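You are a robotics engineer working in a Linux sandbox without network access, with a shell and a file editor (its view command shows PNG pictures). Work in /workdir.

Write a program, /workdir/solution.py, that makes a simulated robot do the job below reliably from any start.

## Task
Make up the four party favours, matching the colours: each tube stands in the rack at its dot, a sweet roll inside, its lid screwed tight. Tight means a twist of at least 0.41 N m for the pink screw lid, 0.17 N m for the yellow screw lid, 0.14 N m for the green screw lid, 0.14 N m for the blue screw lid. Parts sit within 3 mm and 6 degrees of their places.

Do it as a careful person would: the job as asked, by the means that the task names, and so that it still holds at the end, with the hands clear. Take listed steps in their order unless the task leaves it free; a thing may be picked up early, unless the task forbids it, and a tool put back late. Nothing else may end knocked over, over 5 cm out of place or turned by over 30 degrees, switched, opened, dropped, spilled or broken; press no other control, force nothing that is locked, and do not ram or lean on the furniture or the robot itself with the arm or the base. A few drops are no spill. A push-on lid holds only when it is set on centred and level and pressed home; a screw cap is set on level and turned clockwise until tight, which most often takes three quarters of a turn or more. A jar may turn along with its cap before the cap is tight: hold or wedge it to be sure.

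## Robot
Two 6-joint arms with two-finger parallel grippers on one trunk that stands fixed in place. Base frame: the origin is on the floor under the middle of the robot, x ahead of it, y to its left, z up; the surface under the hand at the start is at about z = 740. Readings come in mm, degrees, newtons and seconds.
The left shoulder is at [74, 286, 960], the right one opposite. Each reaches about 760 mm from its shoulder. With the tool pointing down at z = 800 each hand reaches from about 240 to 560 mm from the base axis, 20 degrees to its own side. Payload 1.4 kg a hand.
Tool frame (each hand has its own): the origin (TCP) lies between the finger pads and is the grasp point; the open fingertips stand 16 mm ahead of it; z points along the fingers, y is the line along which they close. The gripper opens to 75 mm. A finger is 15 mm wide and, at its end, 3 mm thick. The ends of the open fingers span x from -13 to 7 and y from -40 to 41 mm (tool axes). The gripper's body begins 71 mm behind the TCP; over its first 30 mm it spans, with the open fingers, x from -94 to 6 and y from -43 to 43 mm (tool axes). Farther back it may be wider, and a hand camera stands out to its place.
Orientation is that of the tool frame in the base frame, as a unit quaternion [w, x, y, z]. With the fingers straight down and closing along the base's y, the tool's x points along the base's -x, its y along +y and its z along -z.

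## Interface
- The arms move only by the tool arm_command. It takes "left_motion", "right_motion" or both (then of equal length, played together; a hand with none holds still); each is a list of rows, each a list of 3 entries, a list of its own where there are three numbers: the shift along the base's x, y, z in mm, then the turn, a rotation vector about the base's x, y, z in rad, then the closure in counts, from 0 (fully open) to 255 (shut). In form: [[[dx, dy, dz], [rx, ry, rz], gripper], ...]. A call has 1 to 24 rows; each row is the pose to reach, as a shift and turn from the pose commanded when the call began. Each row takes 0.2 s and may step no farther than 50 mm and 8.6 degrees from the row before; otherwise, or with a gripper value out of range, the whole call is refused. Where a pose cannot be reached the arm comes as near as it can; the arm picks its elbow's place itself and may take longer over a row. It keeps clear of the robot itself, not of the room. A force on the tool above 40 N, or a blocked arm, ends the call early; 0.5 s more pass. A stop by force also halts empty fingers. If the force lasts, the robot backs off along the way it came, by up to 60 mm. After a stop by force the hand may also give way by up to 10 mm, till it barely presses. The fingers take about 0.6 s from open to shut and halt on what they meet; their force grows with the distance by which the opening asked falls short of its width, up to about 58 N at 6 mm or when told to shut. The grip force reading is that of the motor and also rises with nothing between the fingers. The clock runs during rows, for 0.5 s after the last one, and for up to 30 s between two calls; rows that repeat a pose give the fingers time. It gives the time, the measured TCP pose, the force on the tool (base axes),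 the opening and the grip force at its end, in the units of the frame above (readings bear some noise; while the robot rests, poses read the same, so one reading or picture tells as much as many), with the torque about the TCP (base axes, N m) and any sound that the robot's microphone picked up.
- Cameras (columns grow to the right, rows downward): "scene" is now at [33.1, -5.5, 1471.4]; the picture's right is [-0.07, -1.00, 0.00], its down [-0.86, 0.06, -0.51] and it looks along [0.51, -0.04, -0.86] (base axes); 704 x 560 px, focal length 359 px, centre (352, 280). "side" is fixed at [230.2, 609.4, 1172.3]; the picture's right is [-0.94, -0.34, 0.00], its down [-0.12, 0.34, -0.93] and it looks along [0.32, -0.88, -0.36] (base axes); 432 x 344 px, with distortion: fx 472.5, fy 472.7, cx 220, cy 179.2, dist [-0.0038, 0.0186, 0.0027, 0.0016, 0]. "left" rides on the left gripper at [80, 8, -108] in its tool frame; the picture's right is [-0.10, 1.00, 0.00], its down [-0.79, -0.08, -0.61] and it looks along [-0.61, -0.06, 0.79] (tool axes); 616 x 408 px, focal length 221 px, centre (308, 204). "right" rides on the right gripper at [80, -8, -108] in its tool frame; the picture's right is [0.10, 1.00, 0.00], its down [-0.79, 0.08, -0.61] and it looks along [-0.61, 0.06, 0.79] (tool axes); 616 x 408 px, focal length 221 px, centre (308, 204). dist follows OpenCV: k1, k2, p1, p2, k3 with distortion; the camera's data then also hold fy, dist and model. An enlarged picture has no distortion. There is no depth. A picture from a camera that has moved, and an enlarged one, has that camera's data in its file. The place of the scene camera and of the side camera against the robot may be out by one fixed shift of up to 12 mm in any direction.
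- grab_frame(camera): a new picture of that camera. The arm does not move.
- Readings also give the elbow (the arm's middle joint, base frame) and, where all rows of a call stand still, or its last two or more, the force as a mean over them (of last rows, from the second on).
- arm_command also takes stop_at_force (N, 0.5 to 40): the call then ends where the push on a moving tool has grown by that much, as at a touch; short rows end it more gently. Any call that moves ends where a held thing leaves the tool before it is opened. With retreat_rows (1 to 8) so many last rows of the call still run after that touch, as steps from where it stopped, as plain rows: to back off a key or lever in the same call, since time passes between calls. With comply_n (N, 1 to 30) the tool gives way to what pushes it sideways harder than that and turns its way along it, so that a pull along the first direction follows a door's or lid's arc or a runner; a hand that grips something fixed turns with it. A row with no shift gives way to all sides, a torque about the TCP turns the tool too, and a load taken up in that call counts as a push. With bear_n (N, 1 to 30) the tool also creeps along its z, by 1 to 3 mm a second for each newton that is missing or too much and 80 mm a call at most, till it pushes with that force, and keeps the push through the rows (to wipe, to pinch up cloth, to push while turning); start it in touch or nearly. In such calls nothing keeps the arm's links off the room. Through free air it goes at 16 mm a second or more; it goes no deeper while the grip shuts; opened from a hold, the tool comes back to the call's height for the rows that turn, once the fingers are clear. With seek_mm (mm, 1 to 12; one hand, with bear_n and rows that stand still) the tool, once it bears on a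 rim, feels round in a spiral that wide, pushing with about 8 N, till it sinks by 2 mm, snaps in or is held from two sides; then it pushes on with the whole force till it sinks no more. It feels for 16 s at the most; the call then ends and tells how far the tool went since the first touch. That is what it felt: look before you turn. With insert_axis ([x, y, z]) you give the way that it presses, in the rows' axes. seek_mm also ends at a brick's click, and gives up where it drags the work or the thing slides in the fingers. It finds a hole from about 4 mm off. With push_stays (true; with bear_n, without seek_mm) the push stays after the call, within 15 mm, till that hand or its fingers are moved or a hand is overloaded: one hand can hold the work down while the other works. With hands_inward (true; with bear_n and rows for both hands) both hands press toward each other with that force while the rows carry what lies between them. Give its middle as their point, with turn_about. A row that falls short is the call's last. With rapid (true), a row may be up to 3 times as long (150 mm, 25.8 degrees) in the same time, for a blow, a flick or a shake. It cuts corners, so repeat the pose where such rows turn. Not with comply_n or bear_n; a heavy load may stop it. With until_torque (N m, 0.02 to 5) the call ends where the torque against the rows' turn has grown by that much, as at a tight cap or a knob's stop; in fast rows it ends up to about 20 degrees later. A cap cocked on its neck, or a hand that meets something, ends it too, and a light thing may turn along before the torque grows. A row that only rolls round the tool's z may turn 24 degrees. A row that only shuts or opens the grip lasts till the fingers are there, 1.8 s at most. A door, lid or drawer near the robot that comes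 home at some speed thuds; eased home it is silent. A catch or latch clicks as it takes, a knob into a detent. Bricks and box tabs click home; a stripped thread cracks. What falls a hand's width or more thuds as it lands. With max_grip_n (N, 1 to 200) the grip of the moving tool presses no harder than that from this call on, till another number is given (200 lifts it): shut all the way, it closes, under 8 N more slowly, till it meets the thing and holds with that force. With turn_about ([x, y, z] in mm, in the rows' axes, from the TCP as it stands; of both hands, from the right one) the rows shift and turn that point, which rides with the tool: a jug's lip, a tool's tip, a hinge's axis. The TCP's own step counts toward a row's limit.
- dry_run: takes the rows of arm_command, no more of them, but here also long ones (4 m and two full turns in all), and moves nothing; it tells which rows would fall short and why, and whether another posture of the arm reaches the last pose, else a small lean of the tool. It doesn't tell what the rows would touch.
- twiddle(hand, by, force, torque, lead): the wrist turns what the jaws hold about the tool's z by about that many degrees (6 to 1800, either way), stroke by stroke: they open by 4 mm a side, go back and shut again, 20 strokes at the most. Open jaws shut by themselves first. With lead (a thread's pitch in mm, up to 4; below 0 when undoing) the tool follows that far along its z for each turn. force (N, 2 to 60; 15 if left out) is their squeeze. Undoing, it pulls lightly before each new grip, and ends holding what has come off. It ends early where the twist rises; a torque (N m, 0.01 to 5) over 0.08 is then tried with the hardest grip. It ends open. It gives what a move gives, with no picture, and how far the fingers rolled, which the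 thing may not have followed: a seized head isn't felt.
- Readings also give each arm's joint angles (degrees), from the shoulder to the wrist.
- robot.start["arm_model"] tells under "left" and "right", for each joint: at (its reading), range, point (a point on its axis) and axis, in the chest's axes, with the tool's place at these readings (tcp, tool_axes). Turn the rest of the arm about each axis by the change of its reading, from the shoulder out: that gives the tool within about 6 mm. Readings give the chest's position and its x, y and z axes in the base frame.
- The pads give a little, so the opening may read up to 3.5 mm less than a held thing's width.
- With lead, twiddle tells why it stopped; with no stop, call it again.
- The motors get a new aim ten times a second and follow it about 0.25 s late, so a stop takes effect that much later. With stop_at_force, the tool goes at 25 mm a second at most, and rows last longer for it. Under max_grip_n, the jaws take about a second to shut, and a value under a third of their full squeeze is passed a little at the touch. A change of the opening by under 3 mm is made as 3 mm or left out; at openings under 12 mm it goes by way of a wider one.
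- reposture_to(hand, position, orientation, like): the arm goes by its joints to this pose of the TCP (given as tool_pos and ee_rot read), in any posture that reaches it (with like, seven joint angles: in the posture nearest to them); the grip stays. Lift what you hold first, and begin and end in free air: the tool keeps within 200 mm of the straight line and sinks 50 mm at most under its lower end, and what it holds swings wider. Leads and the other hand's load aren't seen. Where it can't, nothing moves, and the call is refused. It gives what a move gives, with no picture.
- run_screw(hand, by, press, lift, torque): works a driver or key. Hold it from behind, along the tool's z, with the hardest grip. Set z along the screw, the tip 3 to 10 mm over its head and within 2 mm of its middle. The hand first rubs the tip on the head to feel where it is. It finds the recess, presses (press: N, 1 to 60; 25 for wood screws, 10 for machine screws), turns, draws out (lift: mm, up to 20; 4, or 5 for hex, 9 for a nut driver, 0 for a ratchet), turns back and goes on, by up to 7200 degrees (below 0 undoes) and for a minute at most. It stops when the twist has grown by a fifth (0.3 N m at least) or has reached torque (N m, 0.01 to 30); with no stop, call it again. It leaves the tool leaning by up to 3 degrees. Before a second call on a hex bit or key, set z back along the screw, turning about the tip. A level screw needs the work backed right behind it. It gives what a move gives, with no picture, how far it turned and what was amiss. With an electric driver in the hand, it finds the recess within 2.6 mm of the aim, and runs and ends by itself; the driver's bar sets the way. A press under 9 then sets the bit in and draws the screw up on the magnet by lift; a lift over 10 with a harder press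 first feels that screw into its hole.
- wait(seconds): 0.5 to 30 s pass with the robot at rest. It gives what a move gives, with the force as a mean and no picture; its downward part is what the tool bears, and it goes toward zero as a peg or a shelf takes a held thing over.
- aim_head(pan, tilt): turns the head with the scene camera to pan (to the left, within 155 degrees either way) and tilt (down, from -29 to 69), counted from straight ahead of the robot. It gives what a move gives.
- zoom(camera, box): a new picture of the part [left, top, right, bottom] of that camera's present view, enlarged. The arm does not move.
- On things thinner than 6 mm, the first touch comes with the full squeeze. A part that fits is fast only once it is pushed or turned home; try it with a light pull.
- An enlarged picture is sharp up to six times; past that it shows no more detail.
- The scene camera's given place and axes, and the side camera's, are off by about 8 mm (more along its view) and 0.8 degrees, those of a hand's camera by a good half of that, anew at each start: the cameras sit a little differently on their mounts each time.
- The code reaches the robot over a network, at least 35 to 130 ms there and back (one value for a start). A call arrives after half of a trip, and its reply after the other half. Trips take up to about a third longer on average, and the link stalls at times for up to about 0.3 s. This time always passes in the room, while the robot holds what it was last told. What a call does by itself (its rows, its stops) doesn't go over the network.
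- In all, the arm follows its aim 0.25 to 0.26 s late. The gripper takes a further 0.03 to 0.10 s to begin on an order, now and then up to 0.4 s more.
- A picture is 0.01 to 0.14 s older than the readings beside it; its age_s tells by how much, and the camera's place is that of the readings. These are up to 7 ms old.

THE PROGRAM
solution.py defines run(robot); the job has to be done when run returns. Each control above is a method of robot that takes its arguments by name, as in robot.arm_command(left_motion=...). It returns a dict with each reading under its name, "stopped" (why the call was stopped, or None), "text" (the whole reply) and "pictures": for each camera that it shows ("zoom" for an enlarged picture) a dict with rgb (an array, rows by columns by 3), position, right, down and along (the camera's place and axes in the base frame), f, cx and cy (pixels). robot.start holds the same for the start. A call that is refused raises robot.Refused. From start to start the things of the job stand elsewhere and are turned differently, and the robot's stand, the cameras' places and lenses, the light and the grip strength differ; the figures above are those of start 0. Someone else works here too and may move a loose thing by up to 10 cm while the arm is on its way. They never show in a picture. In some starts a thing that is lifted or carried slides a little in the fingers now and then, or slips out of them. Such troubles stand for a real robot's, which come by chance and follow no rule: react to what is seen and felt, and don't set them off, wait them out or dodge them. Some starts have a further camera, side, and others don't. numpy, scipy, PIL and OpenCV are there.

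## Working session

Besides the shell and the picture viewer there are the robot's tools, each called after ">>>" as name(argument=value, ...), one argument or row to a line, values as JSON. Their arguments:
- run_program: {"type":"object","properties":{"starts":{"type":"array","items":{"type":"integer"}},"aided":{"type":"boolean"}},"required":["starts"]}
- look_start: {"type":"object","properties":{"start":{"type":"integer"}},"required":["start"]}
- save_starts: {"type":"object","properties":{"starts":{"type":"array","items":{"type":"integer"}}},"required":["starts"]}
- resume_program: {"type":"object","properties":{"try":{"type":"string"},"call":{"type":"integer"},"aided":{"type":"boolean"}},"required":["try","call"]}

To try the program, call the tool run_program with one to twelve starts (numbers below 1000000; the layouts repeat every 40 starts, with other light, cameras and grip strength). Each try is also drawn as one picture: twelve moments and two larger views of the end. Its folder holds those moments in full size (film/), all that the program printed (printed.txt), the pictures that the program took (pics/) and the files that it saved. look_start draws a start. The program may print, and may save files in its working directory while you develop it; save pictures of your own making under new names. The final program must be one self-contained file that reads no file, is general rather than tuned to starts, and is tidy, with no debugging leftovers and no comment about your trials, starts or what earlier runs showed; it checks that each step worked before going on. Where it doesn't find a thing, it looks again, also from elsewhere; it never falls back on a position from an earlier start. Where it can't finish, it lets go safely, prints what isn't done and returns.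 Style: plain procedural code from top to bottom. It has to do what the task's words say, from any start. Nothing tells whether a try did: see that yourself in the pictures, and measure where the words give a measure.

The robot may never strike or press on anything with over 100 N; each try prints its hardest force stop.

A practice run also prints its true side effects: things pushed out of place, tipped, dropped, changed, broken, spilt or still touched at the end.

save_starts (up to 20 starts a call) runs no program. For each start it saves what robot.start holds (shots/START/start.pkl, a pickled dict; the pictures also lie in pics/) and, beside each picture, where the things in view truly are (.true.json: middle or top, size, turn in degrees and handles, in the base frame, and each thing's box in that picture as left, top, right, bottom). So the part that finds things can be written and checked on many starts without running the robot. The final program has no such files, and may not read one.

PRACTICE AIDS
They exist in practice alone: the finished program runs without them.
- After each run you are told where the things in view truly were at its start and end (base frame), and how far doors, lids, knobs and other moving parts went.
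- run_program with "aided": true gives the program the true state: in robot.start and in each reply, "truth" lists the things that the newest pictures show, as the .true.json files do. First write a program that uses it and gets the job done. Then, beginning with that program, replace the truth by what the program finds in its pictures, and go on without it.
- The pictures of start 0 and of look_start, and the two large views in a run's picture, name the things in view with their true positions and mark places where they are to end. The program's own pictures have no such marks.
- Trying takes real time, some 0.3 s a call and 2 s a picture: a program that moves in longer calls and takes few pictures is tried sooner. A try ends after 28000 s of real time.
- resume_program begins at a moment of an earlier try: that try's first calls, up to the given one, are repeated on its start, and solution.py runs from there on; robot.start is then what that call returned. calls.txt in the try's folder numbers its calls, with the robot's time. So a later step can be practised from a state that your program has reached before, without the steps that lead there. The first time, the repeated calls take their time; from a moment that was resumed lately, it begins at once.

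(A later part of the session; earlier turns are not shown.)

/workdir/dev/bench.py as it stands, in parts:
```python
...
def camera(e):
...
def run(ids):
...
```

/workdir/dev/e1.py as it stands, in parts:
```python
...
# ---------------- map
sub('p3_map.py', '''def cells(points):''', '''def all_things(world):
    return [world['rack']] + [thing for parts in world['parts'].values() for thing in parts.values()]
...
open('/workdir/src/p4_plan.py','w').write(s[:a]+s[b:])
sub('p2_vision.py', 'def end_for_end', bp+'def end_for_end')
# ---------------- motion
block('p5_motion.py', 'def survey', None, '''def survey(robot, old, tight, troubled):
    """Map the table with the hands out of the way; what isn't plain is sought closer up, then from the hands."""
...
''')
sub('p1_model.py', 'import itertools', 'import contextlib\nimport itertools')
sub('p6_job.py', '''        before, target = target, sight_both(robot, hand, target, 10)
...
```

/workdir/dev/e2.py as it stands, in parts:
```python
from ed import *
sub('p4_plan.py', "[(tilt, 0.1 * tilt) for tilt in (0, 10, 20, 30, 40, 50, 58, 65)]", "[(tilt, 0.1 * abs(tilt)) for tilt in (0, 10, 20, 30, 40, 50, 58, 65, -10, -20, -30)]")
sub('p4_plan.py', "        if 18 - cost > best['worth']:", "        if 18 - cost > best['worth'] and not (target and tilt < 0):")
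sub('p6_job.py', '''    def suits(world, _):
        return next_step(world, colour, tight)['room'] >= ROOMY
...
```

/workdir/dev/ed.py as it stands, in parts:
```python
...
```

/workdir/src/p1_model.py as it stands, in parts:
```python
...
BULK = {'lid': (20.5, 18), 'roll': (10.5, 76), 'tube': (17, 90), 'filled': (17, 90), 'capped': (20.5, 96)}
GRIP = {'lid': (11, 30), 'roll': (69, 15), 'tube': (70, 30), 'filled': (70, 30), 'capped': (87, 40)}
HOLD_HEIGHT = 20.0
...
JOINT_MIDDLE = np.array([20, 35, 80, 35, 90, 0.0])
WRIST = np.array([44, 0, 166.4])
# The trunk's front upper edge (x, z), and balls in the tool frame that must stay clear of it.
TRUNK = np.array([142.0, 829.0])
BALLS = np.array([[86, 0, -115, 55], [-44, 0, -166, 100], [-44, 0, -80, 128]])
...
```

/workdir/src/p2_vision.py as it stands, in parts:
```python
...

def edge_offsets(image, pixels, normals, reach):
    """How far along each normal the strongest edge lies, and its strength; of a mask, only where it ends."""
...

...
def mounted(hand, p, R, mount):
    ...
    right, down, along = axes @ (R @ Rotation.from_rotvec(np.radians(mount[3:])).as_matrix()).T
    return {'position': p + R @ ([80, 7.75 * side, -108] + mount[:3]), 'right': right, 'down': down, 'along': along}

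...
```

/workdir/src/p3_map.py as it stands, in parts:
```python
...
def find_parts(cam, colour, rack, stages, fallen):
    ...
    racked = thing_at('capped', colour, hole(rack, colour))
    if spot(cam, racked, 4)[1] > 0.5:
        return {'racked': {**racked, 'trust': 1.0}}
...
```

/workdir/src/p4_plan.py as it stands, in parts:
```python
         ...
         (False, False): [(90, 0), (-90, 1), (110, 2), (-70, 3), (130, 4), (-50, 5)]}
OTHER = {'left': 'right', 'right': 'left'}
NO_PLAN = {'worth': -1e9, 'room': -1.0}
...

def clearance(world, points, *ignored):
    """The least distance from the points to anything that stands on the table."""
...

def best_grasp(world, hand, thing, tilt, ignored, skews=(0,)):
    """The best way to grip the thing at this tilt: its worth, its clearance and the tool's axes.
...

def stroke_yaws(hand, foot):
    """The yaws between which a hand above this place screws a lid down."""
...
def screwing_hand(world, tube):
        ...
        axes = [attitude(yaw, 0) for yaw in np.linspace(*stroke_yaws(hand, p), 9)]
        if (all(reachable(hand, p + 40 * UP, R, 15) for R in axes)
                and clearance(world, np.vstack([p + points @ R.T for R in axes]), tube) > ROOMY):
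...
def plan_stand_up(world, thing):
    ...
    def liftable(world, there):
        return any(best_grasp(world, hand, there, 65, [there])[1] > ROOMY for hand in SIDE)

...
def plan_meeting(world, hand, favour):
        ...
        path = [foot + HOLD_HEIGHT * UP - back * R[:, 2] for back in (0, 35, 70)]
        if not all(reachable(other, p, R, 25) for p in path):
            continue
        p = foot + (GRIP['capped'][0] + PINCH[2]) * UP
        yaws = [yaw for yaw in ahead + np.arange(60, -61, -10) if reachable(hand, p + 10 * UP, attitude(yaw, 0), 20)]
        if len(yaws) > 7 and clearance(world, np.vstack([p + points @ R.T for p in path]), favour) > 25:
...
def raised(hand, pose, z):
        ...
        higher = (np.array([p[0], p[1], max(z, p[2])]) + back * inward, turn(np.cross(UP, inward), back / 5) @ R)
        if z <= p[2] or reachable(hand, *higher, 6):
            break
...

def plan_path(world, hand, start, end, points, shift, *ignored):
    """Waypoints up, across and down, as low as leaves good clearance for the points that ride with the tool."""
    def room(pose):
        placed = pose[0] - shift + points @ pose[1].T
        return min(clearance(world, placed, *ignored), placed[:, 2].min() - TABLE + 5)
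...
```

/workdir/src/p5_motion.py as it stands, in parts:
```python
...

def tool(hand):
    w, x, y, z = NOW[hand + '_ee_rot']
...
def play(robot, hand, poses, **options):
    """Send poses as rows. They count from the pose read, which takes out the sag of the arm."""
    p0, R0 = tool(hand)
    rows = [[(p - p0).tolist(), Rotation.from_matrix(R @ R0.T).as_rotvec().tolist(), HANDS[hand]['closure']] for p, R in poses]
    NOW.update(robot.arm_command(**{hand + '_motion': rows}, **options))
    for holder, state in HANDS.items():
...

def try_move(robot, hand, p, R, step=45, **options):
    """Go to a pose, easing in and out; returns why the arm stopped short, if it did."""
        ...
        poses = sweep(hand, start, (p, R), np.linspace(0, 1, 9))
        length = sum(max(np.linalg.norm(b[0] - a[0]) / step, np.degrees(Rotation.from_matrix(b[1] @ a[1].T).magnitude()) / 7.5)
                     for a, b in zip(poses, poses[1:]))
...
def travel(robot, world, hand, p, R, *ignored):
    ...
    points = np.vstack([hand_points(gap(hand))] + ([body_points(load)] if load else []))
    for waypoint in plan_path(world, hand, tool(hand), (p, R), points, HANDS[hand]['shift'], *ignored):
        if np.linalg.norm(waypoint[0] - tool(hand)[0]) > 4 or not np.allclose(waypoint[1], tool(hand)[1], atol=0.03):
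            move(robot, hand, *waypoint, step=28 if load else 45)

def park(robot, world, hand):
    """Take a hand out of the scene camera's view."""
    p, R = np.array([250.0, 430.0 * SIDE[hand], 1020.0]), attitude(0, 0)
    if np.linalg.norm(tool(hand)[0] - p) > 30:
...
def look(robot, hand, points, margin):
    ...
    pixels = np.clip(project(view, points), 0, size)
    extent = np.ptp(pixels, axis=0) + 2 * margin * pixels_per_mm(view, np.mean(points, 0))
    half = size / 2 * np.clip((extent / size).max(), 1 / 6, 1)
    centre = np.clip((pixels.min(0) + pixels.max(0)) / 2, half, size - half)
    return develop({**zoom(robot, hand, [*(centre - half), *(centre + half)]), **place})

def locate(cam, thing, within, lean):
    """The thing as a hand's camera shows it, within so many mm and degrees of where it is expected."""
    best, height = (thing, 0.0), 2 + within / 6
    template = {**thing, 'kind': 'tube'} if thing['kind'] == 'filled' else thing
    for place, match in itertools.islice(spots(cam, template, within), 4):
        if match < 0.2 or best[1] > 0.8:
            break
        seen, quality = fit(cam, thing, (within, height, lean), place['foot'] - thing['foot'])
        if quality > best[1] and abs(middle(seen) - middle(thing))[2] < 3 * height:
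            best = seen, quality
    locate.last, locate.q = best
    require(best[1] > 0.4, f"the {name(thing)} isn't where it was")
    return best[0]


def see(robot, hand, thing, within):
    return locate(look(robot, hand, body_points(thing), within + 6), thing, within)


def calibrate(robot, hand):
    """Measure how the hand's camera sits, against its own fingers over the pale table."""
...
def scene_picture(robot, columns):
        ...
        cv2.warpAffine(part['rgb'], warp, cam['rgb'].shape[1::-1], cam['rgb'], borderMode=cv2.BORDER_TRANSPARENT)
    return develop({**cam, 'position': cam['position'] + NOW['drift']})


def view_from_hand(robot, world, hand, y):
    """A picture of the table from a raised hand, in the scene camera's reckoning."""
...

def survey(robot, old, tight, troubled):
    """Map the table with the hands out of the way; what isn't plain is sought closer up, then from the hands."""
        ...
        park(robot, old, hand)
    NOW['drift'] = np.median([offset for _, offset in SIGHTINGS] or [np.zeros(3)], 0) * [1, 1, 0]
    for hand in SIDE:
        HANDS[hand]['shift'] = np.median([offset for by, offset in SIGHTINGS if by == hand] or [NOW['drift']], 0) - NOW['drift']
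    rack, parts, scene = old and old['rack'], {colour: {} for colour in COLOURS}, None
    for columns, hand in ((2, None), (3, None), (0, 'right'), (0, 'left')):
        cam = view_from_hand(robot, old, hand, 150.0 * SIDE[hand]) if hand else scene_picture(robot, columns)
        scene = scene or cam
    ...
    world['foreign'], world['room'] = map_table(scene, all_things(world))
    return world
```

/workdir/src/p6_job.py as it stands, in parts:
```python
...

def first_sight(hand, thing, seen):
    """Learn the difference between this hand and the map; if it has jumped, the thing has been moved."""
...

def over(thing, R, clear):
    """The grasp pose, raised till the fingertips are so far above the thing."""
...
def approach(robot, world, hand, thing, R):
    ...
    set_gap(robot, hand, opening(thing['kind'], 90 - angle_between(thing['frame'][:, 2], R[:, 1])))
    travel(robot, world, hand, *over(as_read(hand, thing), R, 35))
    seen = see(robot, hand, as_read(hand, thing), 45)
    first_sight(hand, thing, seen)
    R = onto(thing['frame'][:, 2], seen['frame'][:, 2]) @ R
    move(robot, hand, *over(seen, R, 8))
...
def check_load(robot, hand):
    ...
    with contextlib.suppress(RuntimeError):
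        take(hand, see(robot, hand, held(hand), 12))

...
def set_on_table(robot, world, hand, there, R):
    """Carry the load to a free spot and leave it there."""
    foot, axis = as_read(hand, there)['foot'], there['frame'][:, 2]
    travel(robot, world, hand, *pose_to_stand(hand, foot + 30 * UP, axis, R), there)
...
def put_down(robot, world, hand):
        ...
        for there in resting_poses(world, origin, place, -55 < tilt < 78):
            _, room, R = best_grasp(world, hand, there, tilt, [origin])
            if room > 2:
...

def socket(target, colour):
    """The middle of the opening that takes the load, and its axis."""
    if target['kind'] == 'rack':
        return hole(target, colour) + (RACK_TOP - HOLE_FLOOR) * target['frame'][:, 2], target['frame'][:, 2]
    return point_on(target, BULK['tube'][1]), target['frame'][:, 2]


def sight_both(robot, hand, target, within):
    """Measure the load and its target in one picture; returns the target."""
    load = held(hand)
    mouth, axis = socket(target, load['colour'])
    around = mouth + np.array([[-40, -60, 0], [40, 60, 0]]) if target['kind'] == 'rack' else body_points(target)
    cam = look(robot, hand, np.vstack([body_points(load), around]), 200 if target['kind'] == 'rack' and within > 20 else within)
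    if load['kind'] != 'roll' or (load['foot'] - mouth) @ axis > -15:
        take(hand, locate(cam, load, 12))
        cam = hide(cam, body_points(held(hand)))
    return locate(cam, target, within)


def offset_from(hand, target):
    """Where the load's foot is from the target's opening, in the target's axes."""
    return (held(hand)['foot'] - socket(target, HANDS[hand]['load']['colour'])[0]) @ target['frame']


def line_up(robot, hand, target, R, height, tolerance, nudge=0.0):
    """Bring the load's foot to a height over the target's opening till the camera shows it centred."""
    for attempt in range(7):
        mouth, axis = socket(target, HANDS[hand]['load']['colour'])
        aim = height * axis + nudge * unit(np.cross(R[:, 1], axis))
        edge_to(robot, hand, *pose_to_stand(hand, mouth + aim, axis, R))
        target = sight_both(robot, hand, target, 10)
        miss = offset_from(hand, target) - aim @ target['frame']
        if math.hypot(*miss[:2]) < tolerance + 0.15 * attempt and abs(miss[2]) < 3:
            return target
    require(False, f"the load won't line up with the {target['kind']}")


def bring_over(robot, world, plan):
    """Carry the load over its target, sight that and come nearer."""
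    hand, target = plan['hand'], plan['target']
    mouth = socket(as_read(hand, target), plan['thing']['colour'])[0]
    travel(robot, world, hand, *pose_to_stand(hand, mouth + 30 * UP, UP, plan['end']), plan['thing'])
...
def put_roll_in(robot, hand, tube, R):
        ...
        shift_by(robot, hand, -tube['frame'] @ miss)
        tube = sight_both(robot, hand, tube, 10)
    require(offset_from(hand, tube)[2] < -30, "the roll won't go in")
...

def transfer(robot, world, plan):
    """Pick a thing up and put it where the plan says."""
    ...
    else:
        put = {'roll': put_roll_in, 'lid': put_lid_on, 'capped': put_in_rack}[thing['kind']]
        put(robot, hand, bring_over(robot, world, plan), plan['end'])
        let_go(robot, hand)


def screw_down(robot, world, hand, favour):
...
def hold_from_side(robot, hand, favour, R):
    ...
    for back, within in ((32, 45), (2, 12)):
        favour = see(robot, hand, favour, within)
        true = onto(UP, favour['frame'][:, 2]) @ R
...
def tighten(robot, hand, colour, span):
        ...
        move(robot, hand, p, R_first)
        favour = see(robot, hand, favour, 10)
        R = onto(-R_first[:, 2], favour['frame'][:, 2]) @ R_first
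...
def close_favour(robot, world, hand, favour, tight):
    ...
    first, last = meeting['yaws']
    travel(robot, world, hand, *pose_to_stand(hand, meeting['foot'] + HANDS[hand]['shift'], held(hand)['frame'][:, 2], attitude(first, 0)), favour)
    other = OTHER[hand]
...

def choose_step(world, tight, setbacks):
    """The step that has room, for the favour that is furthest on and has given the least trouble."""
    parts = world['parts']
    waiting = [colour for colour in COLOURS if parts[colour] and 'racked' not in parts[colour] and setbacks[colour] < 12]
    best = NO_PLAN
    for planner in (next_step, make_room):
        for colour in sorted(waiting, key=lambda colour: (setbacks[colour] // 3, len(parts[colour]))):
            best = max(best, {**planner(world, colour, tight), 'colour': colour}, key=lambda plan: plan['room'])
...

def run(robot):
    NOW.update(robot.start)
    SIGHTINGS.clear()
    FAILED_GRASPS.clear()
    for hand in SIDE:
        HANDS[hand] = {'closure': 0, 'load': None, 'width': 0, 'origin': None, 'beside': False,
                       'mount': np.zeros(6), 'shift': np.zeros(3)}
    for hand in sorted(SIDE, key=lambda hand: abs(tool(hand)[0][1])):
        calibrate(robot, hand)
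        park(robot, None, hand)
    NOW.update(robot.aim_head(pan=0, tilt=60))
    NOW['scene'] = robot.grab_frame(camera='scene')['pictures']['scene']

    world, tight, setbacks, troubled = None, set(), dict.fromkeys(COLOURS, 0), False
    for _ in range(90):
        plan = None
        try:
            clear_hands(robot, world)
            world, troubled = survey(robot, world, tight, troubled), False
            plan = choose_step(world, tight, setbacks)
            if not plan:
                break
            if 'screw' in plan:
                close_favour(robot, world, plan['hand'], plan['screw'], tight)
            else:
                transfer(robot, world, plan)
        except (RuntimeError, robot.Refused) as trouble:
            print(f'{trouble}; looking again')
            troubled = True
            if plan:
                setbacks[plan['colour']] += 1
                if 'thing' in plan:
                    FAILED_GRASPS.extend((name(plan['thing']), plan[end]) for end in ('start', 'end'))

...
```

View /workdir/dev/m.png

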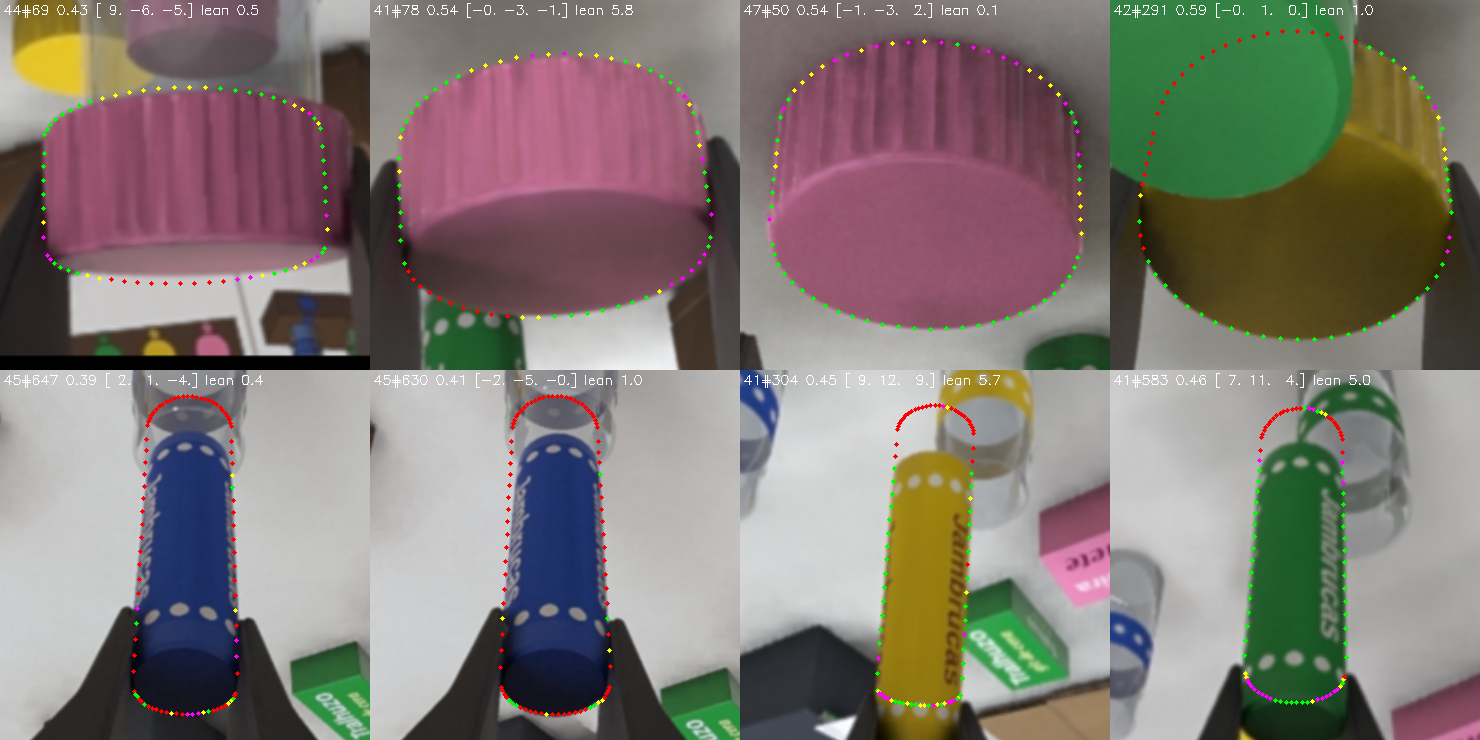

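```bash
cd /workdir/dev; python3 - <<'E'
from ed import *
sub('p2_vision.py','def edge_offsets(','''def recolour(cam, thing):
    """The picture with the thing's colour told anew: by what lies inside its silhouette and what lies round it."""
    inside = paint(cam['shown'].shape, silhouette(cam, thing))
    depth = cv2.distanceTransform(inside, cv2.DIST_L2, 3) - cv2.distanceTransform(1 - inside, cv2.DIST_L2, 3)
    depth /= pixels_per_mm(cam, middle(thing))
    code = np.minimum(1.5 * np.sqrt(cam['image']), 31).astype(int) @ [1024, 32, 1]
    own, around = (np.bincount(code[area], cam['shown'][area], 32768)[code] / max(area.sum(), 1)
                   for area in (depth > 1, (depth < -1.5) & (depth > -7)))
    likeness = (own + 0.002 * cam[thing['colour']]) / (own + around + 0.002)
    return {**cam, thing['colour']: cv2.GaussianBlur(likeness.astype(np.float32), (0, 0), 0.8)}


def edge_offsets(''')
block('p5_motion.py','def locate(','def see(','''def locate(cam, thing, within, lean):
    """The thing as a hand's camera shows it, within so many mm and degrees of where it is expected."""
    best, height = (thing, 0.0), 2 + within / 6
    template = {**thing, 'kind': 'tube'} if thing['kind'] == 'filled' else thing
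    places = list(itertools.islice(spots(cam, template, within), 3)) + [spot(cam, template, 0)]
    for place, match in places:
        seen = {**thing, 'foot': place['foot']}
        for _ in range(2):
            if match > 0.2 and best[1] < 0.8:
                seen, quality = fit(recolour(cam, seen), thing, (within, height, lean), middle(seen) - middle(thing))
                if quality > best[1] and abs(middle(seen) - middle(thing))[2] < 3 * height:
                    best = seen, quality
    locate.last, locate.q = best
    require(best[1] > 0.45, f"the {name(thing)} isn't where it was")
    return best[0]


''')
E
export OMP_NUM_THREADS=1 OPENBLAS_NUM_THREADS=1; python3 - <<'E' | sed 's/old \[[^]]*\]//' | cut -c1-230
from bench import *
import time
ids=[i for i,e in enumerate(B) if not (e['run']=='45' and e['call']>740)]
t=time.time(); res=run(ids); report(res); pickle.dump(res,open('res.pkl','wb')); print(time.time()-t)
def wrong(i):
    e=B[i]; cam=camera(e); out=[]
    for k,d in e['things'].items():
        if k!='rack' and not is_load(e,d) and d['true']['tilt']==0 and len(e['things'])==1:
            for w in ('lid','roll','tube','capped'):
                if w!=k and not(w=='tube' and k in('filled','capped')):
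                    try: S.locate(cam,{**expected(d),'kind':w},40,1)
                    except RuntimeError: pass
                    out.append((k,w,S.locate.q))
    return out
with Pool(2) as p: W=sum(p.map(wrong,ids[::3]),[])
g=collections.defaultdict(list)
for k,w,q in W: g[k,w].append(q)
print(*['%s as %s: %.2f/%.2f;'%(*k,np.median(v),max(v)) for k,v in g.items()],sep='\n')
E
```

```text
('capped', np.False_) 224 q pct [ 73.5  78.  107. ]  bad 1 44#79:0.00:None
('capped', True) 425 q pct [ 82.7  90.9 102.7]  bad 0
('filled', np.False_) 285 q pct [ 91.8  99.7 108.2]  bad 0
('lid', np.False_) 71 q pct [56.3 72.9 84.3]  bad 1 44#69:0.43:None
('lid', True) 238 q pct [63.9 70.  81.4]  bad 0
('rack', np.False_) 337 q pct [55.  76.5 97.3]  bad 2 40#439:0.28:None 40#484:0.45:None
('roll', np.False_) 68 q pct [44.6 78.4 91.3]  bad 3 45#624:0.51:9 45#630:0.41:None 45#647:0.39:None
('roll', True) 145 q pct [48.1 75.  81.5]  bad 2 41#304:0.45:None 45#633:0.48:10
('tube', np.False_) 217 q pct [ 80.   93.1 109.1]  bad 3 40#210:0.00:None 41#304:1.04:28 41#613:1.04:26
('tube', True) 22 q pct [104.5 106.3 116.5]  bad 0
lid 0 15 76 mean [0.01, 0.01, 0.17, 0.32, -0.02] sd [0.63, 0.39, 0.79, 0.7, 0.7] worst [-1.6 46.  87. ]
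lid 15 35 78 mean [0.23, -0.01, 0.05, -0.61, 0.1] sd [0.6, 0.36, 0.54, 0.55, 0.35] worst [  1.9  43.  784. ]
lid 35 90 5 mean [-0.12, -0.13, 0.53, 0.1, 0.08] sd [0.12, 0.28, 0.2, 0.37, 0.12] worst [ -0.2  46.  546. ]
roll 0 15 45 mean [-0.32, 0.08, 1.1, 0.25, 0.13] sd [0.83, 0.37, 1.13, 1.03, 0.55] worst [ 2.8 45.  34. ]
roll 15 35 31 mean [-0.6, 0.06, 0.79, 0.71, 0.2] sd [0.67, 0.35, 1.44, 0.62, 0.59] worst [ -2.1  45.  218. ]
roll 35 90 4 mean [-0.6, -0.13, 0.28, -0.15, -0.01] sd [0.2, 0.23, 0.23, 1.36, 0.04] worst [ -0.9  41.  648. ]
capped 15 35 58 mean [-0.19, -0.2, -0.2, 0.39, 0.19] sd [0.63, 0.36, 0.43, 0.48, 0.84] worst [ -1.4  43.  918. ]
capped 35 90 175 mean [-0.36, -0.08, 0.06, 0.01, 0.06] sd [0.88, 0.6, 0.52, 0.72, 0.65] worst [  2.8  40.  490. ]
114.79413747787476
roll as lid: 0.23/0.47;
roll as tube: 0.19/0.56;
roll as capped: 0.11/0.18;
tube as lid: 0.59/0.69;
tube as roll: 0.27/0.49;
tube as capped: 0.62/0.78;
lid as roll: 0.35/0.57;
lid as tube: 0.28/0.87;
lid as capped: 0.12/0.28;
capped as lid: 0.49/0.66;
capped as roll: 0.21/0.53;
```

```bash
cd /workdir/dev; python3 - <<'E'
from ed import *
sub('p2_vision.py','''    depth /= pixels_per_mm(cam, middle(thing))
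    code = np.minimum(1.5 * np.sqrt(cam['image']), 31)''','''    depth /= scale
    code = np.minimum(1.5 * np.sqrt(cam['image']), 31)''')
sub('p2_vision.py','''lies round it."""
''','''lies round it."""
    scale = pixels_per_mm(cam, middle(thing))
    if thing['kind'] == 'roll':
        # Pale lettering would eat into the outline.
        cam = {**cam, 'image': cv2.morphologyEx(cam['image'], cv2.MORPH_OPEN, np.ones((int(4 * scale) | 1, 1)))}
''')
sub('p5_motion.py',"[2] < 3 * height:","[2] < 4 + within / 4:")
E
export OMP_NUM_THREADS=1 OPENBLAS_NUM_THREADS=1; python3 var.py 0 roll | sed 's/old \[[^]]*\]//' | cut -c1-200; python3 ov.py roll 4
```

```text
('roll', np.False_) 68 q pct [47.1 77.9 91.3]  bad 2 45#624:0.48:9 45#647:0.39:None
('roll', True) 145 q pct [45.4 66.3 80.4]  bad 4 40#206:0.37:None 40#216:0.59:9 41#304:0.43:None 45#627:0.42:None
('tube', np.False_) 120 q pct [ 77.8  90.9 106.1]  bad 3 40#210:0.00:None 41#304:0.96:30 41#613:1.04:26
roll 0 15 45 mean [-0.25, 0.08, 1.02, 0.24, 0.12] sd [0.78, 0.37, 1.16, 1.05, 0.56] worst [ 2.7 45.  34. ]
roll 15 35 31 mean [-0.55, 0.06, 0.72, 0.51, 0.2] sd [0.71, 0.36, 1.45, 0.58, 0.59] worst [ -2.3  45.  218. ]
roll 35 90 4 mean [-0.57, -0.13, 0.24, -0.32, -0.02] sd [0.33, 0.24, 0.26, 1.56, 0.06] worst [-0.9 41.  38. ]
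```

View /workdir/dev/m.png

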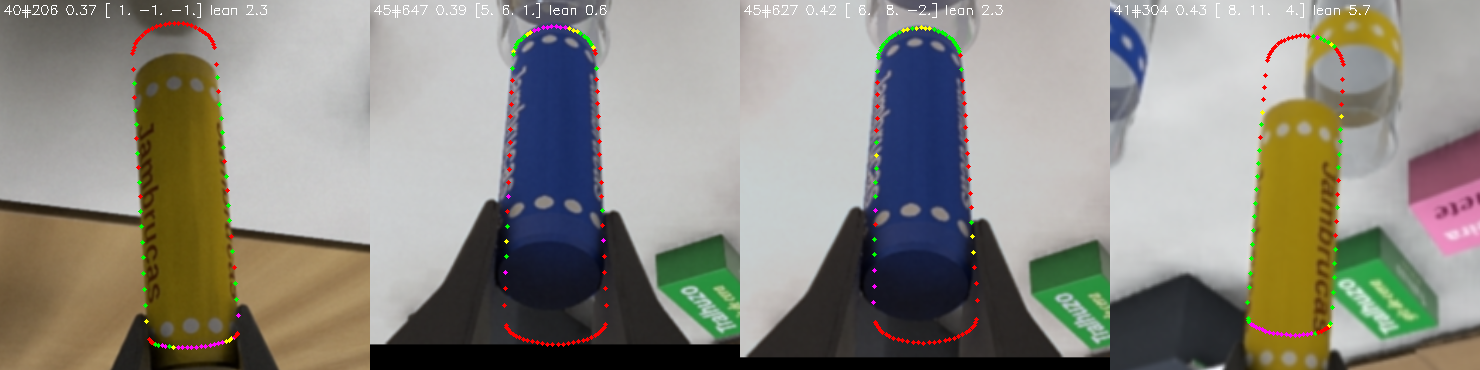

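```bash
cd /workdir/dev; python3 - <<'E'
from ed import *
block('p5_motion.py','def locate(','def see(','''def locate(cam, thing, within, lean):
    """The thing as a hand's camera shows it, within so many mm and degrees of where it is expected."""
    best, doubts = (thing, 0.0), (within / 5, 1 + within / 10, lean)
    template = {**thing, 'kind': 'tube'} if thing['kind'] == 'filled' else thing
    for place, match in [*itertools.islice(spots(cam, template, within), 3), spot(cam, template, 0)]:
        seen = {**thing, 'foot': place['foot']}
        for _ in range(2):
            if match > 0.2 and best[1] < 0.8:
                seen, quality = fit(recolour(cam, seen), thing, doubts, middle(seen) - middle(thing))
                quality -= 0.02 * (((middle(seen) - middle(thing)) / np.array(doubts)[[0, 0, 1]]) ** 2).sum()
                best = max(best, (seen, quality), key=lambda result: result[1])
    locate.last, locate.q = best
    require(best[1] > 0.4, f"the {name(thing)} isn't where it was")
    return best[0]


''')
E
export OMP_NUM_THREADS=1 OPENBLAS_NUM_THREADS=1; python3 var.py 0 roll | sed 's/old \[[^]]*\]//' | cut -c1-200; cp ../src/p2_vision.py p2_keep.py; python3 - <<'E'
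from ed import *
block('p2_vision.py',"    scale = pixels_per_mm(cam, middle(thing))\n    if thing['kind'] == 'roll'","    inside = paint(cam['shown'].shape, silhouette(cam, thing))","")
sub('p2_vision.py',"depth /= scale","depth /= pixels_per_mm(cam, middle(thing))")
E
python3 var.py 0 roll | sed 's/old \[[^]]*\]//' | cut -c1-200
```

```text
('roll', np.False_) 68 q pct [30.9 64.4 88.3]  bad 2 45#624:0.25:None 45#647:0.20:None
('roll', True) 145 q pct [33.1 61.5 78.4]  bad 5 40#206:0.39:None 41#304:0.17:None 41#583:0.13:None 41#613:0.00:None 45#633:0.35:None
('tube', np.False_) 120 q pct [ 64.7  85.4 103.9]  bad 3 40#210:0.00:None 41#304:0.52:29 41#613:0.78:25
roll 0 15 45 mean [-0.03, 0.06, 0.8, 0.43, 0.09] sd [0.74, 0.37, 1.34, 1.2, 0.56] worst [ 2.1 45.  34. ]
roll 15 35 30 mean [-0.25, 0.05, 0.8, 0.78, 0.21] sd [0.62, 0.36, 0.67, 0.81, 0.59] worst [ -1.6  45.  216. ]
roll 35 90 4 mean [-0.46, -0.11, 0.33, 0.05, 0.01] sd [0.46, 0.24, 0.29, 1.86, 0.06] worst [ -1.1  41.  648. ]
('roll', np.False_) 68 q pct [33.7 73.1 88.6]  bad 3 45#624:0.31:None 45#630:0.39:None 45#647:0.19:None
('roll', True) 145 q pct [34.1 63.7 79.5]  bad 5 40#206:0.39:None 41#304:0.18:None 41#583:0.20:None 41#613:0.00:None 45#633:0.36:None
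('tube', np.False_) 120 q pct [ 64.7  85.4 103.9]  bad 3 40#210:0.00:None 41#304:0.52:29 41#613:0.78:25
roll 0 15 45 mean [-0.09, 0.05, 0.87, 0.44, 0.11] sd [0.75, 0.37, 1.32, 1.17, 0.57] worst [ 2.2 45.  34. ]
roll 15 35 30 mean [-0.28, 0.05, 0.87, 1.01, 0.21] sd [0.58, 0.36, 0.66, 0.79, 0.61] worst [ -1.4  45.  216. ]
roll 35 90 4 mean [-0.55, -0.1, 0.4, 0.2, 0.02] sd [0.57, 0.24, 0.31, 1.71, 0.03] worst [ -1.4  41.  648. ]
```

```bash
cd /workdir/dev; python3 - <<'E'
import re,glob,numpy as np
rows=[]
for run in sorted(glob.glob('/workdir/runs/021*')):
    L=open(run+'/log.txt').read().split('\n'); kind=None; first=False
    for i,l in enumerate(L[:1700]):
        if l.startswith('STEP'): kind=l.split()[5]
        if '> line_up' in l: first=True
        if '> sink' in l and first and kind in('lid','capped'):
            first=False; m=re.search(r'err \[([^\]]*)\].*F \[([^\]]*)\]',L[i+1]); b=[x for x in L[i+1:i+8] if 'both:' in x]
            if m and b: rows.append((kind[0],float(m.group(1).split()[2]),float(m.group(2).split()[2]),float(re.search(r'\[(.*)\]',b[0]).group(1).split()[2])))
for k in 'lc':
    print(k,'free',sorted(round(r[1],1) for r in rows if r[0]==k and r[3]<-3.5)[::2]); print(k,'caught',sorted((r[1],r[3]) for r in rows if r[0]==k and r[3]>=-3.5)[::2])
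E
python3 - <<'E'
from ed import *
# ---- planner
sub('p4_plan.py',"OTHER = {","""# Beyond these tilts the hand's camera no longer shows the target under the load.
MOST_TILT = {'roll': 30, 'lid': 50, 'capped': 65}
HOVER = 30.0
OTHER = {""")
block('p4_plan.py','def best_grasp(','def stroke_yaws','''def socket(target, colour):
    """The middle of the opening that takes a thing of this colour, and its axis."""
    if target['kind'] == 'rack':
        return hole(target, colour) + (RACK_TOP - HOLE_FLOOR) * target['frame'][:, 2], target['frame'][:, 2]
    return point_on(target, BULK['tube'][1]), target['frame'][:, 2]


def best_grasp(world, hand, thing, tilt, target=None, skews=(0,)):
    """The best way to grip the thing at this tilt, on the table or in a target: its worth, clearance and tool axes.

    A lying thing may be taken askew: the closing fingers turn it into line."""
    best, focus, rise = (-1e9, -1.0, None), middle(thing), 55.0
    if target:
        mouth = socket(target, thing['colour'])[0]
        focus, rise = mouth if target['kind'] == 'rack' else middle(target), mouth[2] + HOVER - thing['foot'][2]
    ways = itertools.product(range(0, 360, 12), [0]) if upright(thing) else itertools.product([180 * (tilt < 0)], skews)
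    for yaw, skew in ways:
        R = turn(UP, skew) @ thing['frame'] @ attitude(yaw, tilt)
        p = grasp_point(thing, R)
        if reachable(hand, p, R, 10) and reachable(hand, p + rise * UP, R, 10):
            points = hand_points(opening(thing['kind'], skew))
            placed = p + points @ R.T
            if placed[points[:, 2] < -15, 2].min() > TABLE + 12:
                room = clearance(world, placed, thing, target)
                view = clearance(world, np.linspace(p + R @ CAMERA, focus, 12), thing, target)
                q = joints(hand, p, R)
                failures = sum(failed == name(thing) and np.trace(axes.T @ R) > 2.8 for failed, axes in FAILED_GRASPS)
                worth = (min(room, 18) - 0.6 * max(20 - view, 0) - 0.03 * abs(q[5]) - 0.04 * abs(q[4] - 90)
                         - 0.1 * abs(skew) - 4 * failures)
                best = max(best, (worth, room, R), key=lambda grasp: grasp[0])
    return best


def plan_transfer(world, thing, there, target=None):
    """The hand and the tool's axes at both ends for putting the thing there, with the least clearance."""
    best = NO_PLAN
    ways = [thing, end_for_end(thing)] if thing['kind'] == 'roll' and not upright(thing) else [thing]
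    for hand, way, (tilt, cost) in itertools.product(SIDE, ways, TILTS[upright(thing), upright(there)]):
        if 18 - cost > best['worth'] and (not target or 0 <= tilt <= MOST_TILT[thing['kind']]):
            start = best_grasp(world, hand, way, tilt, skews=(0, -15, 15, -30, 30, -45, 45))
            end = best_grasp(world, hand, there, tilt, target) if start[1] >= 0 else start
            worth = min(start[0], end[0]) - cost
            if end[1] >= 0 and worth > best['worth']:
                best = {'worth': worth, 'room': min(start[1], end[1]), 'hand': hand, 'thing': way, 'there': there,
                        'target': target, 'start': start[2], 'end': end[2]}
    return best


''')
sub('p4_plan.py',"best_grasp(world, hand, there, 65, [there])","best_grasp(world, hand, there, 65)")
sub('p4_plan.py',"reachable(hand, p + 40 * UP, R, 15)","reachable(hand, p + 50 * UP, R, 4)")
sub('p4_plan.py',"reachable(other, p, R, 25)","reachable(other, p, R, 15)")
sub('p4_plan.py',"attitude(yaw, 0), 20)]","attitude(yaw, 0), 10)]")
sub('p4_plan.py',"reachable(hand, *higher, 6)","reachable(hand, *higher, 3)")
sub('p4_plan.py',"points, shift, *ignored)","points, *ignored)")
sub('p4_plan.py',"pose[0] - shift + points","pose[0] + points")
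sub('p1_model.py',"WRIST = np.array([44, 0, 166.4])\n","WRIST = np.array([44, 0, 166.4])\nCAMERA = np.array([80.0, 0.0, -108.0])\n")
sub('p2_vision.py',"R @ ([80, 7.75 * side, -108] + mount[:3])","R @ (CAMERA + [0, 7.75 * side, 0] + mount[:3])")
sub('p3_map.py',"spot(cam, racked, 4)","spot(cam, racked, 12)")
# ---- motion
block('p5_motion.py','def tool(hand)','def gap','''def reading(hand):
    w, x, y, z = NOW[hand + '_ee_rot']
    return np.array(NOW[hand + '_tool_pos'], float), Rotation.from_quat([x, y, z, w]).as_matrix()


def tool(hand):
    return on_map(hand, *reading(hand))


''')
sub('p5_motion.py','''    """Send poses as rows. They count from the pose read, which takes out the sag of the arm."""
    p0, R0 = tool(hand)
    rows = [[(p - p0).tolist(), Rotation.from_matrix(R @ R0.T).as_rotvec().tolist(), HANDS[hand]['closure']] for p, R in poses]
''','''    """Send poses as rows. They count from where the hand has got to, which takes out the sag of the arm."""
    (p0, R0), *aims = (as_read(hand, *pose) for pose in [tool(hand), *poses])
    rows = [[(p - p0).tolist(), Rotation.from_matrix(R @ R0.T).as_rotvec().tolist(), HANDS[hand]['closure']] for p, R in aims]
''')
sub('p5_motion.py',"step=45, **options","step=42, **options")
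sub('p5_motion.py',".magnitude()) / 7.5)",".magnitude()) / 7.2)")
sub('p5_motion.py',"points, HANDS[hand]['shift'], *ignored)","points, *ignored)")
sub('p5_motion.py',"step=28 if load else 45","step=28 if load else 42")
sub('p5_motion.py',"p, R = np.array([250.0, 430.0 * SIDE[hand], 1020.0]), attitude(0, 0)","p, R = on_map(hand, np.array([250.0, 430.0 * SIDE[hand], 1020.0]), attitude(0, 0))")
sub('p5_motion.py','''    extent = np.ptp(pixels, axis=0) + 2 * margin * pixels_per_mm(view, np.mean(points, 0))
    half = size / 2 * np.clip((extent / size).max(), 1 / 6, 1)
''','''    scale = pixels_per_mm(view, np.mean(points, 0))
    extent = np.ptp(pixels, axis=0) + 2 * margin * scale
    half = size / 2 * np.clip(max(*(extent / size), scale / 4.5), 1 / 6, 1)
''')
sub('p5_motion.py','def locate(','''def hide_others(cam, thing, *ignored):
    """The picture without the mapped things that may stand in front of this one."""
    def depth(other):
        return (middle(other) - cam['position']) @ unit(middle(thing) - cam['position'])

    names = [name(other) for other in (thing, *ignored)]
    return hide(cam, *(body_points(other) for other in NOW['loose'] if name(other) not in names
                       and (middle(other) - cam['position']) @ cam['along'] > 20
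                       and (thing['kind'] == 'rack' or depth(other) < depth(thing))))


def locate(''')
block('p5_motion.py','def see(','def calibrate','''def see(robot, hand, thing, within, lean=1.0):
    return locate(hide_others(look(robot, hand, body_points(thing), within + 6), thing), thing, within, lean)


def learn(hand, mapped, seen):
    """Reckon the arms' errors anew with this sighting of a mapped thing; returns it as it then appears."""
    p, R = tool(hand)
    axis = seen['frame'][:, 2]
    effects = error_effects(hand, *reading(hand), middle(seen) - p)
    effects[3:] = np.cross(effects[3:].T, axis).T
    miss = np.append(middle(mapped) - middle(seen), mapped['frame'][:, 2] - axis)
    lean = 5 if not upright(mapped) else 1.5 if mapped['kind'] in ('lid', 'roll', 'rack') else 0.5
    noise = np.array([3.5, 3.5, 2, *np.radians([lean] * 3)])
    SIGHTINGS.append((effects / noise[:, None], (miss + effects @ ERRORS) / noise))
    A, b = (np.array(column) for column in zip(*SIGHTINGS))
    for _ in range(10):
        weighted = A / (1 + ((b - A @ ERRORS) ** 2).sum(1) / 15)[:, None, None]
        ERRORS[:] = np.linalg.solve(np.vstack(weighted).T @ np.vstack(A) + np.diag(ERROR_SIZES ** -2.0),
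                                    np.vstack(weighted).T @ b.ravel())
    q, S = tool(hand)
    return {**seen, 'foot': q + S @ R.T @ (seen['foot'] - p), 'frame': S @ R.T @ seen['frame']}


def learn_arm(robot, hand):
    """Sight the nearest mapped things from some high poses, so as to know the arm's errors before it works."""
    side = SIDE[hand]
    for x, y, z, yaw, tilt in ((270, 200, 980, -30, 0), (350, 40, 950, -10, 10), (430, 130, 960, -45, 30)):
        move(robot, hand, *on_map(hand, np.array([x, y * side, z], float), attitude(yaw * side, tilt)))
        eye = mounted(hand, *tool(hand), HANDS[hand]['mount'])
        ahead = [thing for thing in NOW['loose'] if angle_between(middle(thing) - eye['position'], eye['along']) < 35]
        for thing in sorted(ahead, key=lambda thing: (thing['kind'] != 'tube', np.linalg.norm(middle(thing) - eye['position'])))[:3]:
            with contextlib.suppress(RuntimeError):
                learn(hand, thing, see(robot, hand, thing, 80, 5))
    park(robot, None, hand)


''')
sub('p5_motion.py',"    return develop({**cam, 'position': cam['position'] + NOW['drift']})","    return develop(cam)")
block('p5_motion.py','def view_from_hand','def survey','''def view_from_hand(robot, world, hand):
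    """A picture of the table from a raised hand."""
    p = np.array([270.0, 150.0 * SIDE[hand], 1000.0])
    move(robot, hand, *on_map(hand, p, attitude(0, 0)))
    cam = look(robot, hand, [p + [200, 0, -250]], 1000)
    park(robot, world, hand)
    return cam


''')
block('p5_motion.py',"    NOW['drift'] = ","    rack, parts, scene","")
sub('p5_motion.py',"view_from_hand(robot, old, hand, 150.0 * SIDE[hand])","view_from_hand(robot, old, hand)")
sub('p5_motion.py',"    return world\n","    NOW['loose'] = all_things(world)[1:]\n    return world\n")
# ---- job
block('p6_job.py','def first_sight','def over(','''def first_sight(hand, mapped, seen):
    """Learn from the first sighting of a mapped thing; the step's plan holds only if it hasn't been moved."""
    seen = learn(hand, mapped, seen)
    require(np.linalg.norm(middle(seen) - middle(mapped)) < 22, f"the {name(mapped)} isn't where the map has it")
    return seen


''')
sub('p6_job.py','''    travel(robot, world, hand, *over(as_read(hand, thing), R, 35))
    seen = see(robot, hand, as_read(hand, thing), 45)
    first_sight(hand, thing, seen)
''','''    travel(robot, world, hand, *over(thing, R, 30))
    seen = first_sight(hand, thing, see(robot, hand, thing, 40, 2))
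''')
sub('p6_job.py',"take(hand, see(robot, hand, held(hand), 12))","take(hand, see(robot, hand, held(hand), 14, 4))")
sub('p6_job.py',"as_read(hand, there)['foot']","there['foot']")
sub('p6_job.py',"best_grasp(world, hand, there, tilt, [origin])","best_grasp(world, hand, there, tilt)")
block('p6_job.py','def socket(','def sight_both','')
block('p6_job.py',"def sight_both","def offset_from",'''def sight_both(robot, hand, target, within=12):
    """Measure the load and its target in one picture; returns the target."""
    load = held(hand)
    mouth, axis = socket(target, load['colour'])
    around = mouth + np.array([[-50, -70, 0], [50, 70, 0]]) if target['kind'] == 'rack' else body_points(target)
    cam = look(robot, hand, np.vstack([body_points(load), around]), within * (4 if target['kind'] == 'rack' else 1))
    if load['kind'] != 'roll' or (load['foot'] - mouth) @ axis > -15:
        with contextlib.suppress(RuntimeError):
            take(hand, locate(cam, load, 14, 4))
        cam = hide(cam, body_points(held(hand)))
    return locate(hide_others(cam, target, load), target, within, within / 15)


''')
sub('p6_job.py',"sight_both(robot, hand, target, 10)","sight_both(robot, hand, target)",0)
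sub('p6_job.py',"sight_both(robot, hand, tube, 10)","sight_both(robot, hand, tube)",0)
block('p6_job.py',"    mouth = socket(as_read","def transfer",'''    mouth = socket(target, plan['thing']['colour'])[0]
    travel(robot, world, hand, *pose_to_stand(hand, mouth + HOVER * UP, UP, plan['end']), plan['thing'])
    seen = first_sight(hand, target, sight_both(robot, hand, target, 30))
    return line_up(robot, hand, seen, plan['end'], 12, 4.0)


def sink(robot, hand, target, depth):
    """Lower the load's foot so far past the target's opening; returns the target, and whether the load went freely."""
    p, R = tool(hand)
    goal = p - (offset_from(hand, target)[2] + depth) * target['frame'][:, 2]
    move(robot, hand, goal, R, step=4)
    target, load = sight_both(robot, hand, target), held(hand)
    miss = offset_from(hand, target) + [0, 0, depth]
    return target, (max(miss[2], (tool(hand)[0] - goal)[2]) < 3.5 and math.hypot(*miss[:2]) < (5 if load['kind'] == 'roll' else 3)
                    and angle_between(load['frame'][:, 2], target['frame'][:, 2]) < 6)


def engage(robot, hand, target, R, tolerance, depths):
    """Sink the load on or into its target by stages; where it catches on the rim, lift it and try beside that."""
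    for nudge in (0, 0, 1.2, -1.2, 2.2, -2.2):
        target = line_up(robot, hand, target, R, 4.5, tolerance, nudge)
        for depth in depths:
            target, free = sink(robot, hand, target, depth)
            if not free:
                break
        else:
            return target
        shift_by(robot, hand, (10 - offset_from(hand, target)[2]) * UP, step=10)
        target = sight_both(robot, hand, target)
    require(False, f"the load catches on the {target['kind']}")


def put_roll_in(robot, hand, tube, R):
    """Lower the roll into the middle of the tube till the fingertips are just above the rim."""
    tube = engage(robot, hand, tube, R, 1.2, [8])
    load = HANDS[hand]['load']
    tips = min((np.array([x, 0, 16]) - load['foot']) @ load['frame'][:, 2] for x in (-6, 8))
    for depth in (tips - 8, tips - 4, tips - 4, tips - 4):
        shift_by(robot, hand, -tube['frame'] @ (offset_from(hand, tube) + [0, 0, depth]), step=8)
        tube = sight_both(robot, hand, tube)
        miss = offset_from(hand, tube) + [0, 0, tips - 4]
        if math.hypot(*miss[:2]) < 1.0 and miss[2] < 2.5:
            break
    require(offset_from(hand, tube)[2] < -30, "the roll won't go in")


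''')
sub('p6_job.py','''    else:
        put = {'roll': put_roll_in, 'lid': put_lid_on, 'capped': put_in_rack}[thing['kind']]
        put(robot, hand, bring_over(robot, world, plan), plan['end'])
        let_go(robot, hand)
''','''        return
    target = bring_over(robot, world, plan)
    if thing['kind'] == 'roll':
        put_roll_in(robot, hand, target, plan['end'])
    else:
        depth = BULK['tube'][1] - LID_REST if thing['kind'] == 'lid' else RACK_TOP - HOLE_FLOOR
        engage(robot, hand, target, plan['end'], 0.6, [7, depth])
    let_go(robot, hand)
''')
sub('p1_model.py',"'lid': (11, 30)","'lid': (11, 42)")
sub('p6_job.py',"favour = see(robot, hand, favour, within)","favour = see(robot, hand, favour, within, within / 12)")
sub('p6_job.py',"favour = see(robot, hand, favour, 10)","favour = see(robot, hand, favour, 16, 3)")
sub('p6_job.py',"meeting['foot'] + HANDS[hand]['shift']","meeting['foot']")
sub('p6_job.py',"def choose_step(world, tight, setbacks)","def choose_step(world, tight, efforts)")
sub('p6_job.py',"setbacks[colour] < 12","efforts[colour] < 24")
sub('p6_job.py',"(setbacks[colour] // 3, len","(efforts[colour] // 8, len")
block('p6_job.py','def run(robot)',None,'''def run(robot):
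    NOW.update(robot.start)
    SIGHTINGS.clear()
    FAILED_GRASPS.clear()
    ERRORS[:] = 0
    for hand in SIDE:
        HANDS[hand] = {'closure': 0, 'load': None, 'width': 0, 'origin': None, 'beside': False, 'mount': np.zeros(6)}
    for hand in sorted(SIDE, key=lambda hand: abs(tool(hand)[0][1])):
        calibrate(robot, hand)
        park(robot, None, hand)
    NOW.update(robot.aim_head(pan=0, tilt=60))
    NOW['scene'] = robot.grab_frame(camera='scene')['pictures']['scene']

    world, tight, efforts, troubled = None, set(), dict.fromkeys(COLOURS, 0), False
    for _ in range(70):
        plan = None
        try:
            clear_hands(robot, world)
            world, troubled = survey(robot, world, tight, troubled), False
            if not SIGHTINGS:
                for hand in SIDE:
                    learn_arm(robot, hand)
            plan = choose_step(world, tight, efforts)
            if not plan:
                break
            efforts[plan['colour']] += 1
            if 'screw' in plan:
                close_favour(robot, world, plan['hand'], plan['screw'], tight)
            else:
                transfer(robot, world, plan)
        except (RuntimeError, robot.Refused) as trouble:
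            print(f'{trouble}; looking again')
            troubled = True
            if plan and 'thing' in plan:
                FAILED_GRASPS.extend((name(plan['thing']), plan[end]) for end in ('start', 'end'))

    undone = [colour for colour in COLOURS if colour not in tight or 'racked' not in world['parts'][colour]]
    print('Not finished: ' + ', '.join(undone) if undone else 'All four favours are tight and stand in the rack.')
''')
E
cat tplan.py; grep -n "shift'\]\|drift" ../src/*.py | cut -c1-140
```

```text
l free [-1.9, -0.7, -0.2, 0.4, 0.4, 0.5, 0.7, 0.7, 0.7, 1.3, 1.4, 1.9, 2.2]
l caught [(4.5, -0.7), (4.8, -0.3), (5.1, 2.0), (5.6, 0.1), (5.8, 0.4), (5.9, 0.5), (6.2, -1.2), (6.3, -0.5), (6.4, 0.5), (6.5, 0.9), (7.4, 2.3)]
c free [-2.2, -1.1, -0.7, -0.2, -0.1, -0.0, 0.2, 0.7, 1.0, 1.0, 1.1, 1.9, 2.0, 2.1, 2.2, 2.5]
c caught [(2.2, -3.4), (2.2, -3.4), (2.5, -3.2), (2.6, -3.5), (3.2, 1.1), (3.5, -3.1), (3.7, -2.8), (3.8, -2.2), (4.1, -1.3), (4.5, -0.1), (6.0, -0.0), (6.9, 1.2), (7.2, 1.9)]
import sys, pickle, glob, time
sys.path.insert(0,'/workdir/dev')
from tab import truth
for f in ('p1_model','p2_vision','p3_map','p4_plan'): exec(open(f'/workdir/src/{f}.py').read())
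np.set_printoptions(precision=0, suppress=True, linewidth=200)
def world_of(n):
    T = truth(n); r = T['brown favour rack']
    rack = {**thing_at('rack', 'brown', [*r['centre'][:2], 740], turn(UP, r['yaw'])), 'dots': dict(zip(COLOURS, HOLES))}
    parts = {c: {k: thing_at(k, c, [*T[c + ' ' + nm]['centre'][:2], 740]) for k, nm in (('lid', 'screw lid'), ('roll', 'sweet roll'), ('tube', 'banded tube'))} for c in COLOURS}
    sx, sy = np.array(T['pink soap box']['centre'][:2]) - [358, 210] if 'pink soap box' in T else (0, 60)
    x, y = np.meshgrid(*(np.arange(low, high, CELL) for low, high in AREA.T)); x = x - sx; y = y - sy
    top = (x > 245) & (y > -312)
    foreign = (abs(x - 358) < 46) & (abs(y - 210) < 29) | (abs(x - 343) < 30) & (abs(y - 305) < 30) | (abs(x - 463) < 30) & (abs(y - 275) < 52) | (x > 540) & (y > 195) & (y < 330)
    w = {'rack': rack, 'parts': parts, 'foreign': CELL * cv2.distanceTransform((~foreign).astype(np.uint8), cv2.DIST_L2, 5), 'room': CELL * cv2.distanceTransform((top & ~foreign).astype(np.uint8), cv2.DIST_L2, 5)}
    return w
../src/dbg.py:53:    print('SURVEY #%d' % _D['calls'], 'drift', NOW['drift'], [HANDS[h]['shift'] for h in SIDE], 'rack', w['rack']['foot'][:
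```

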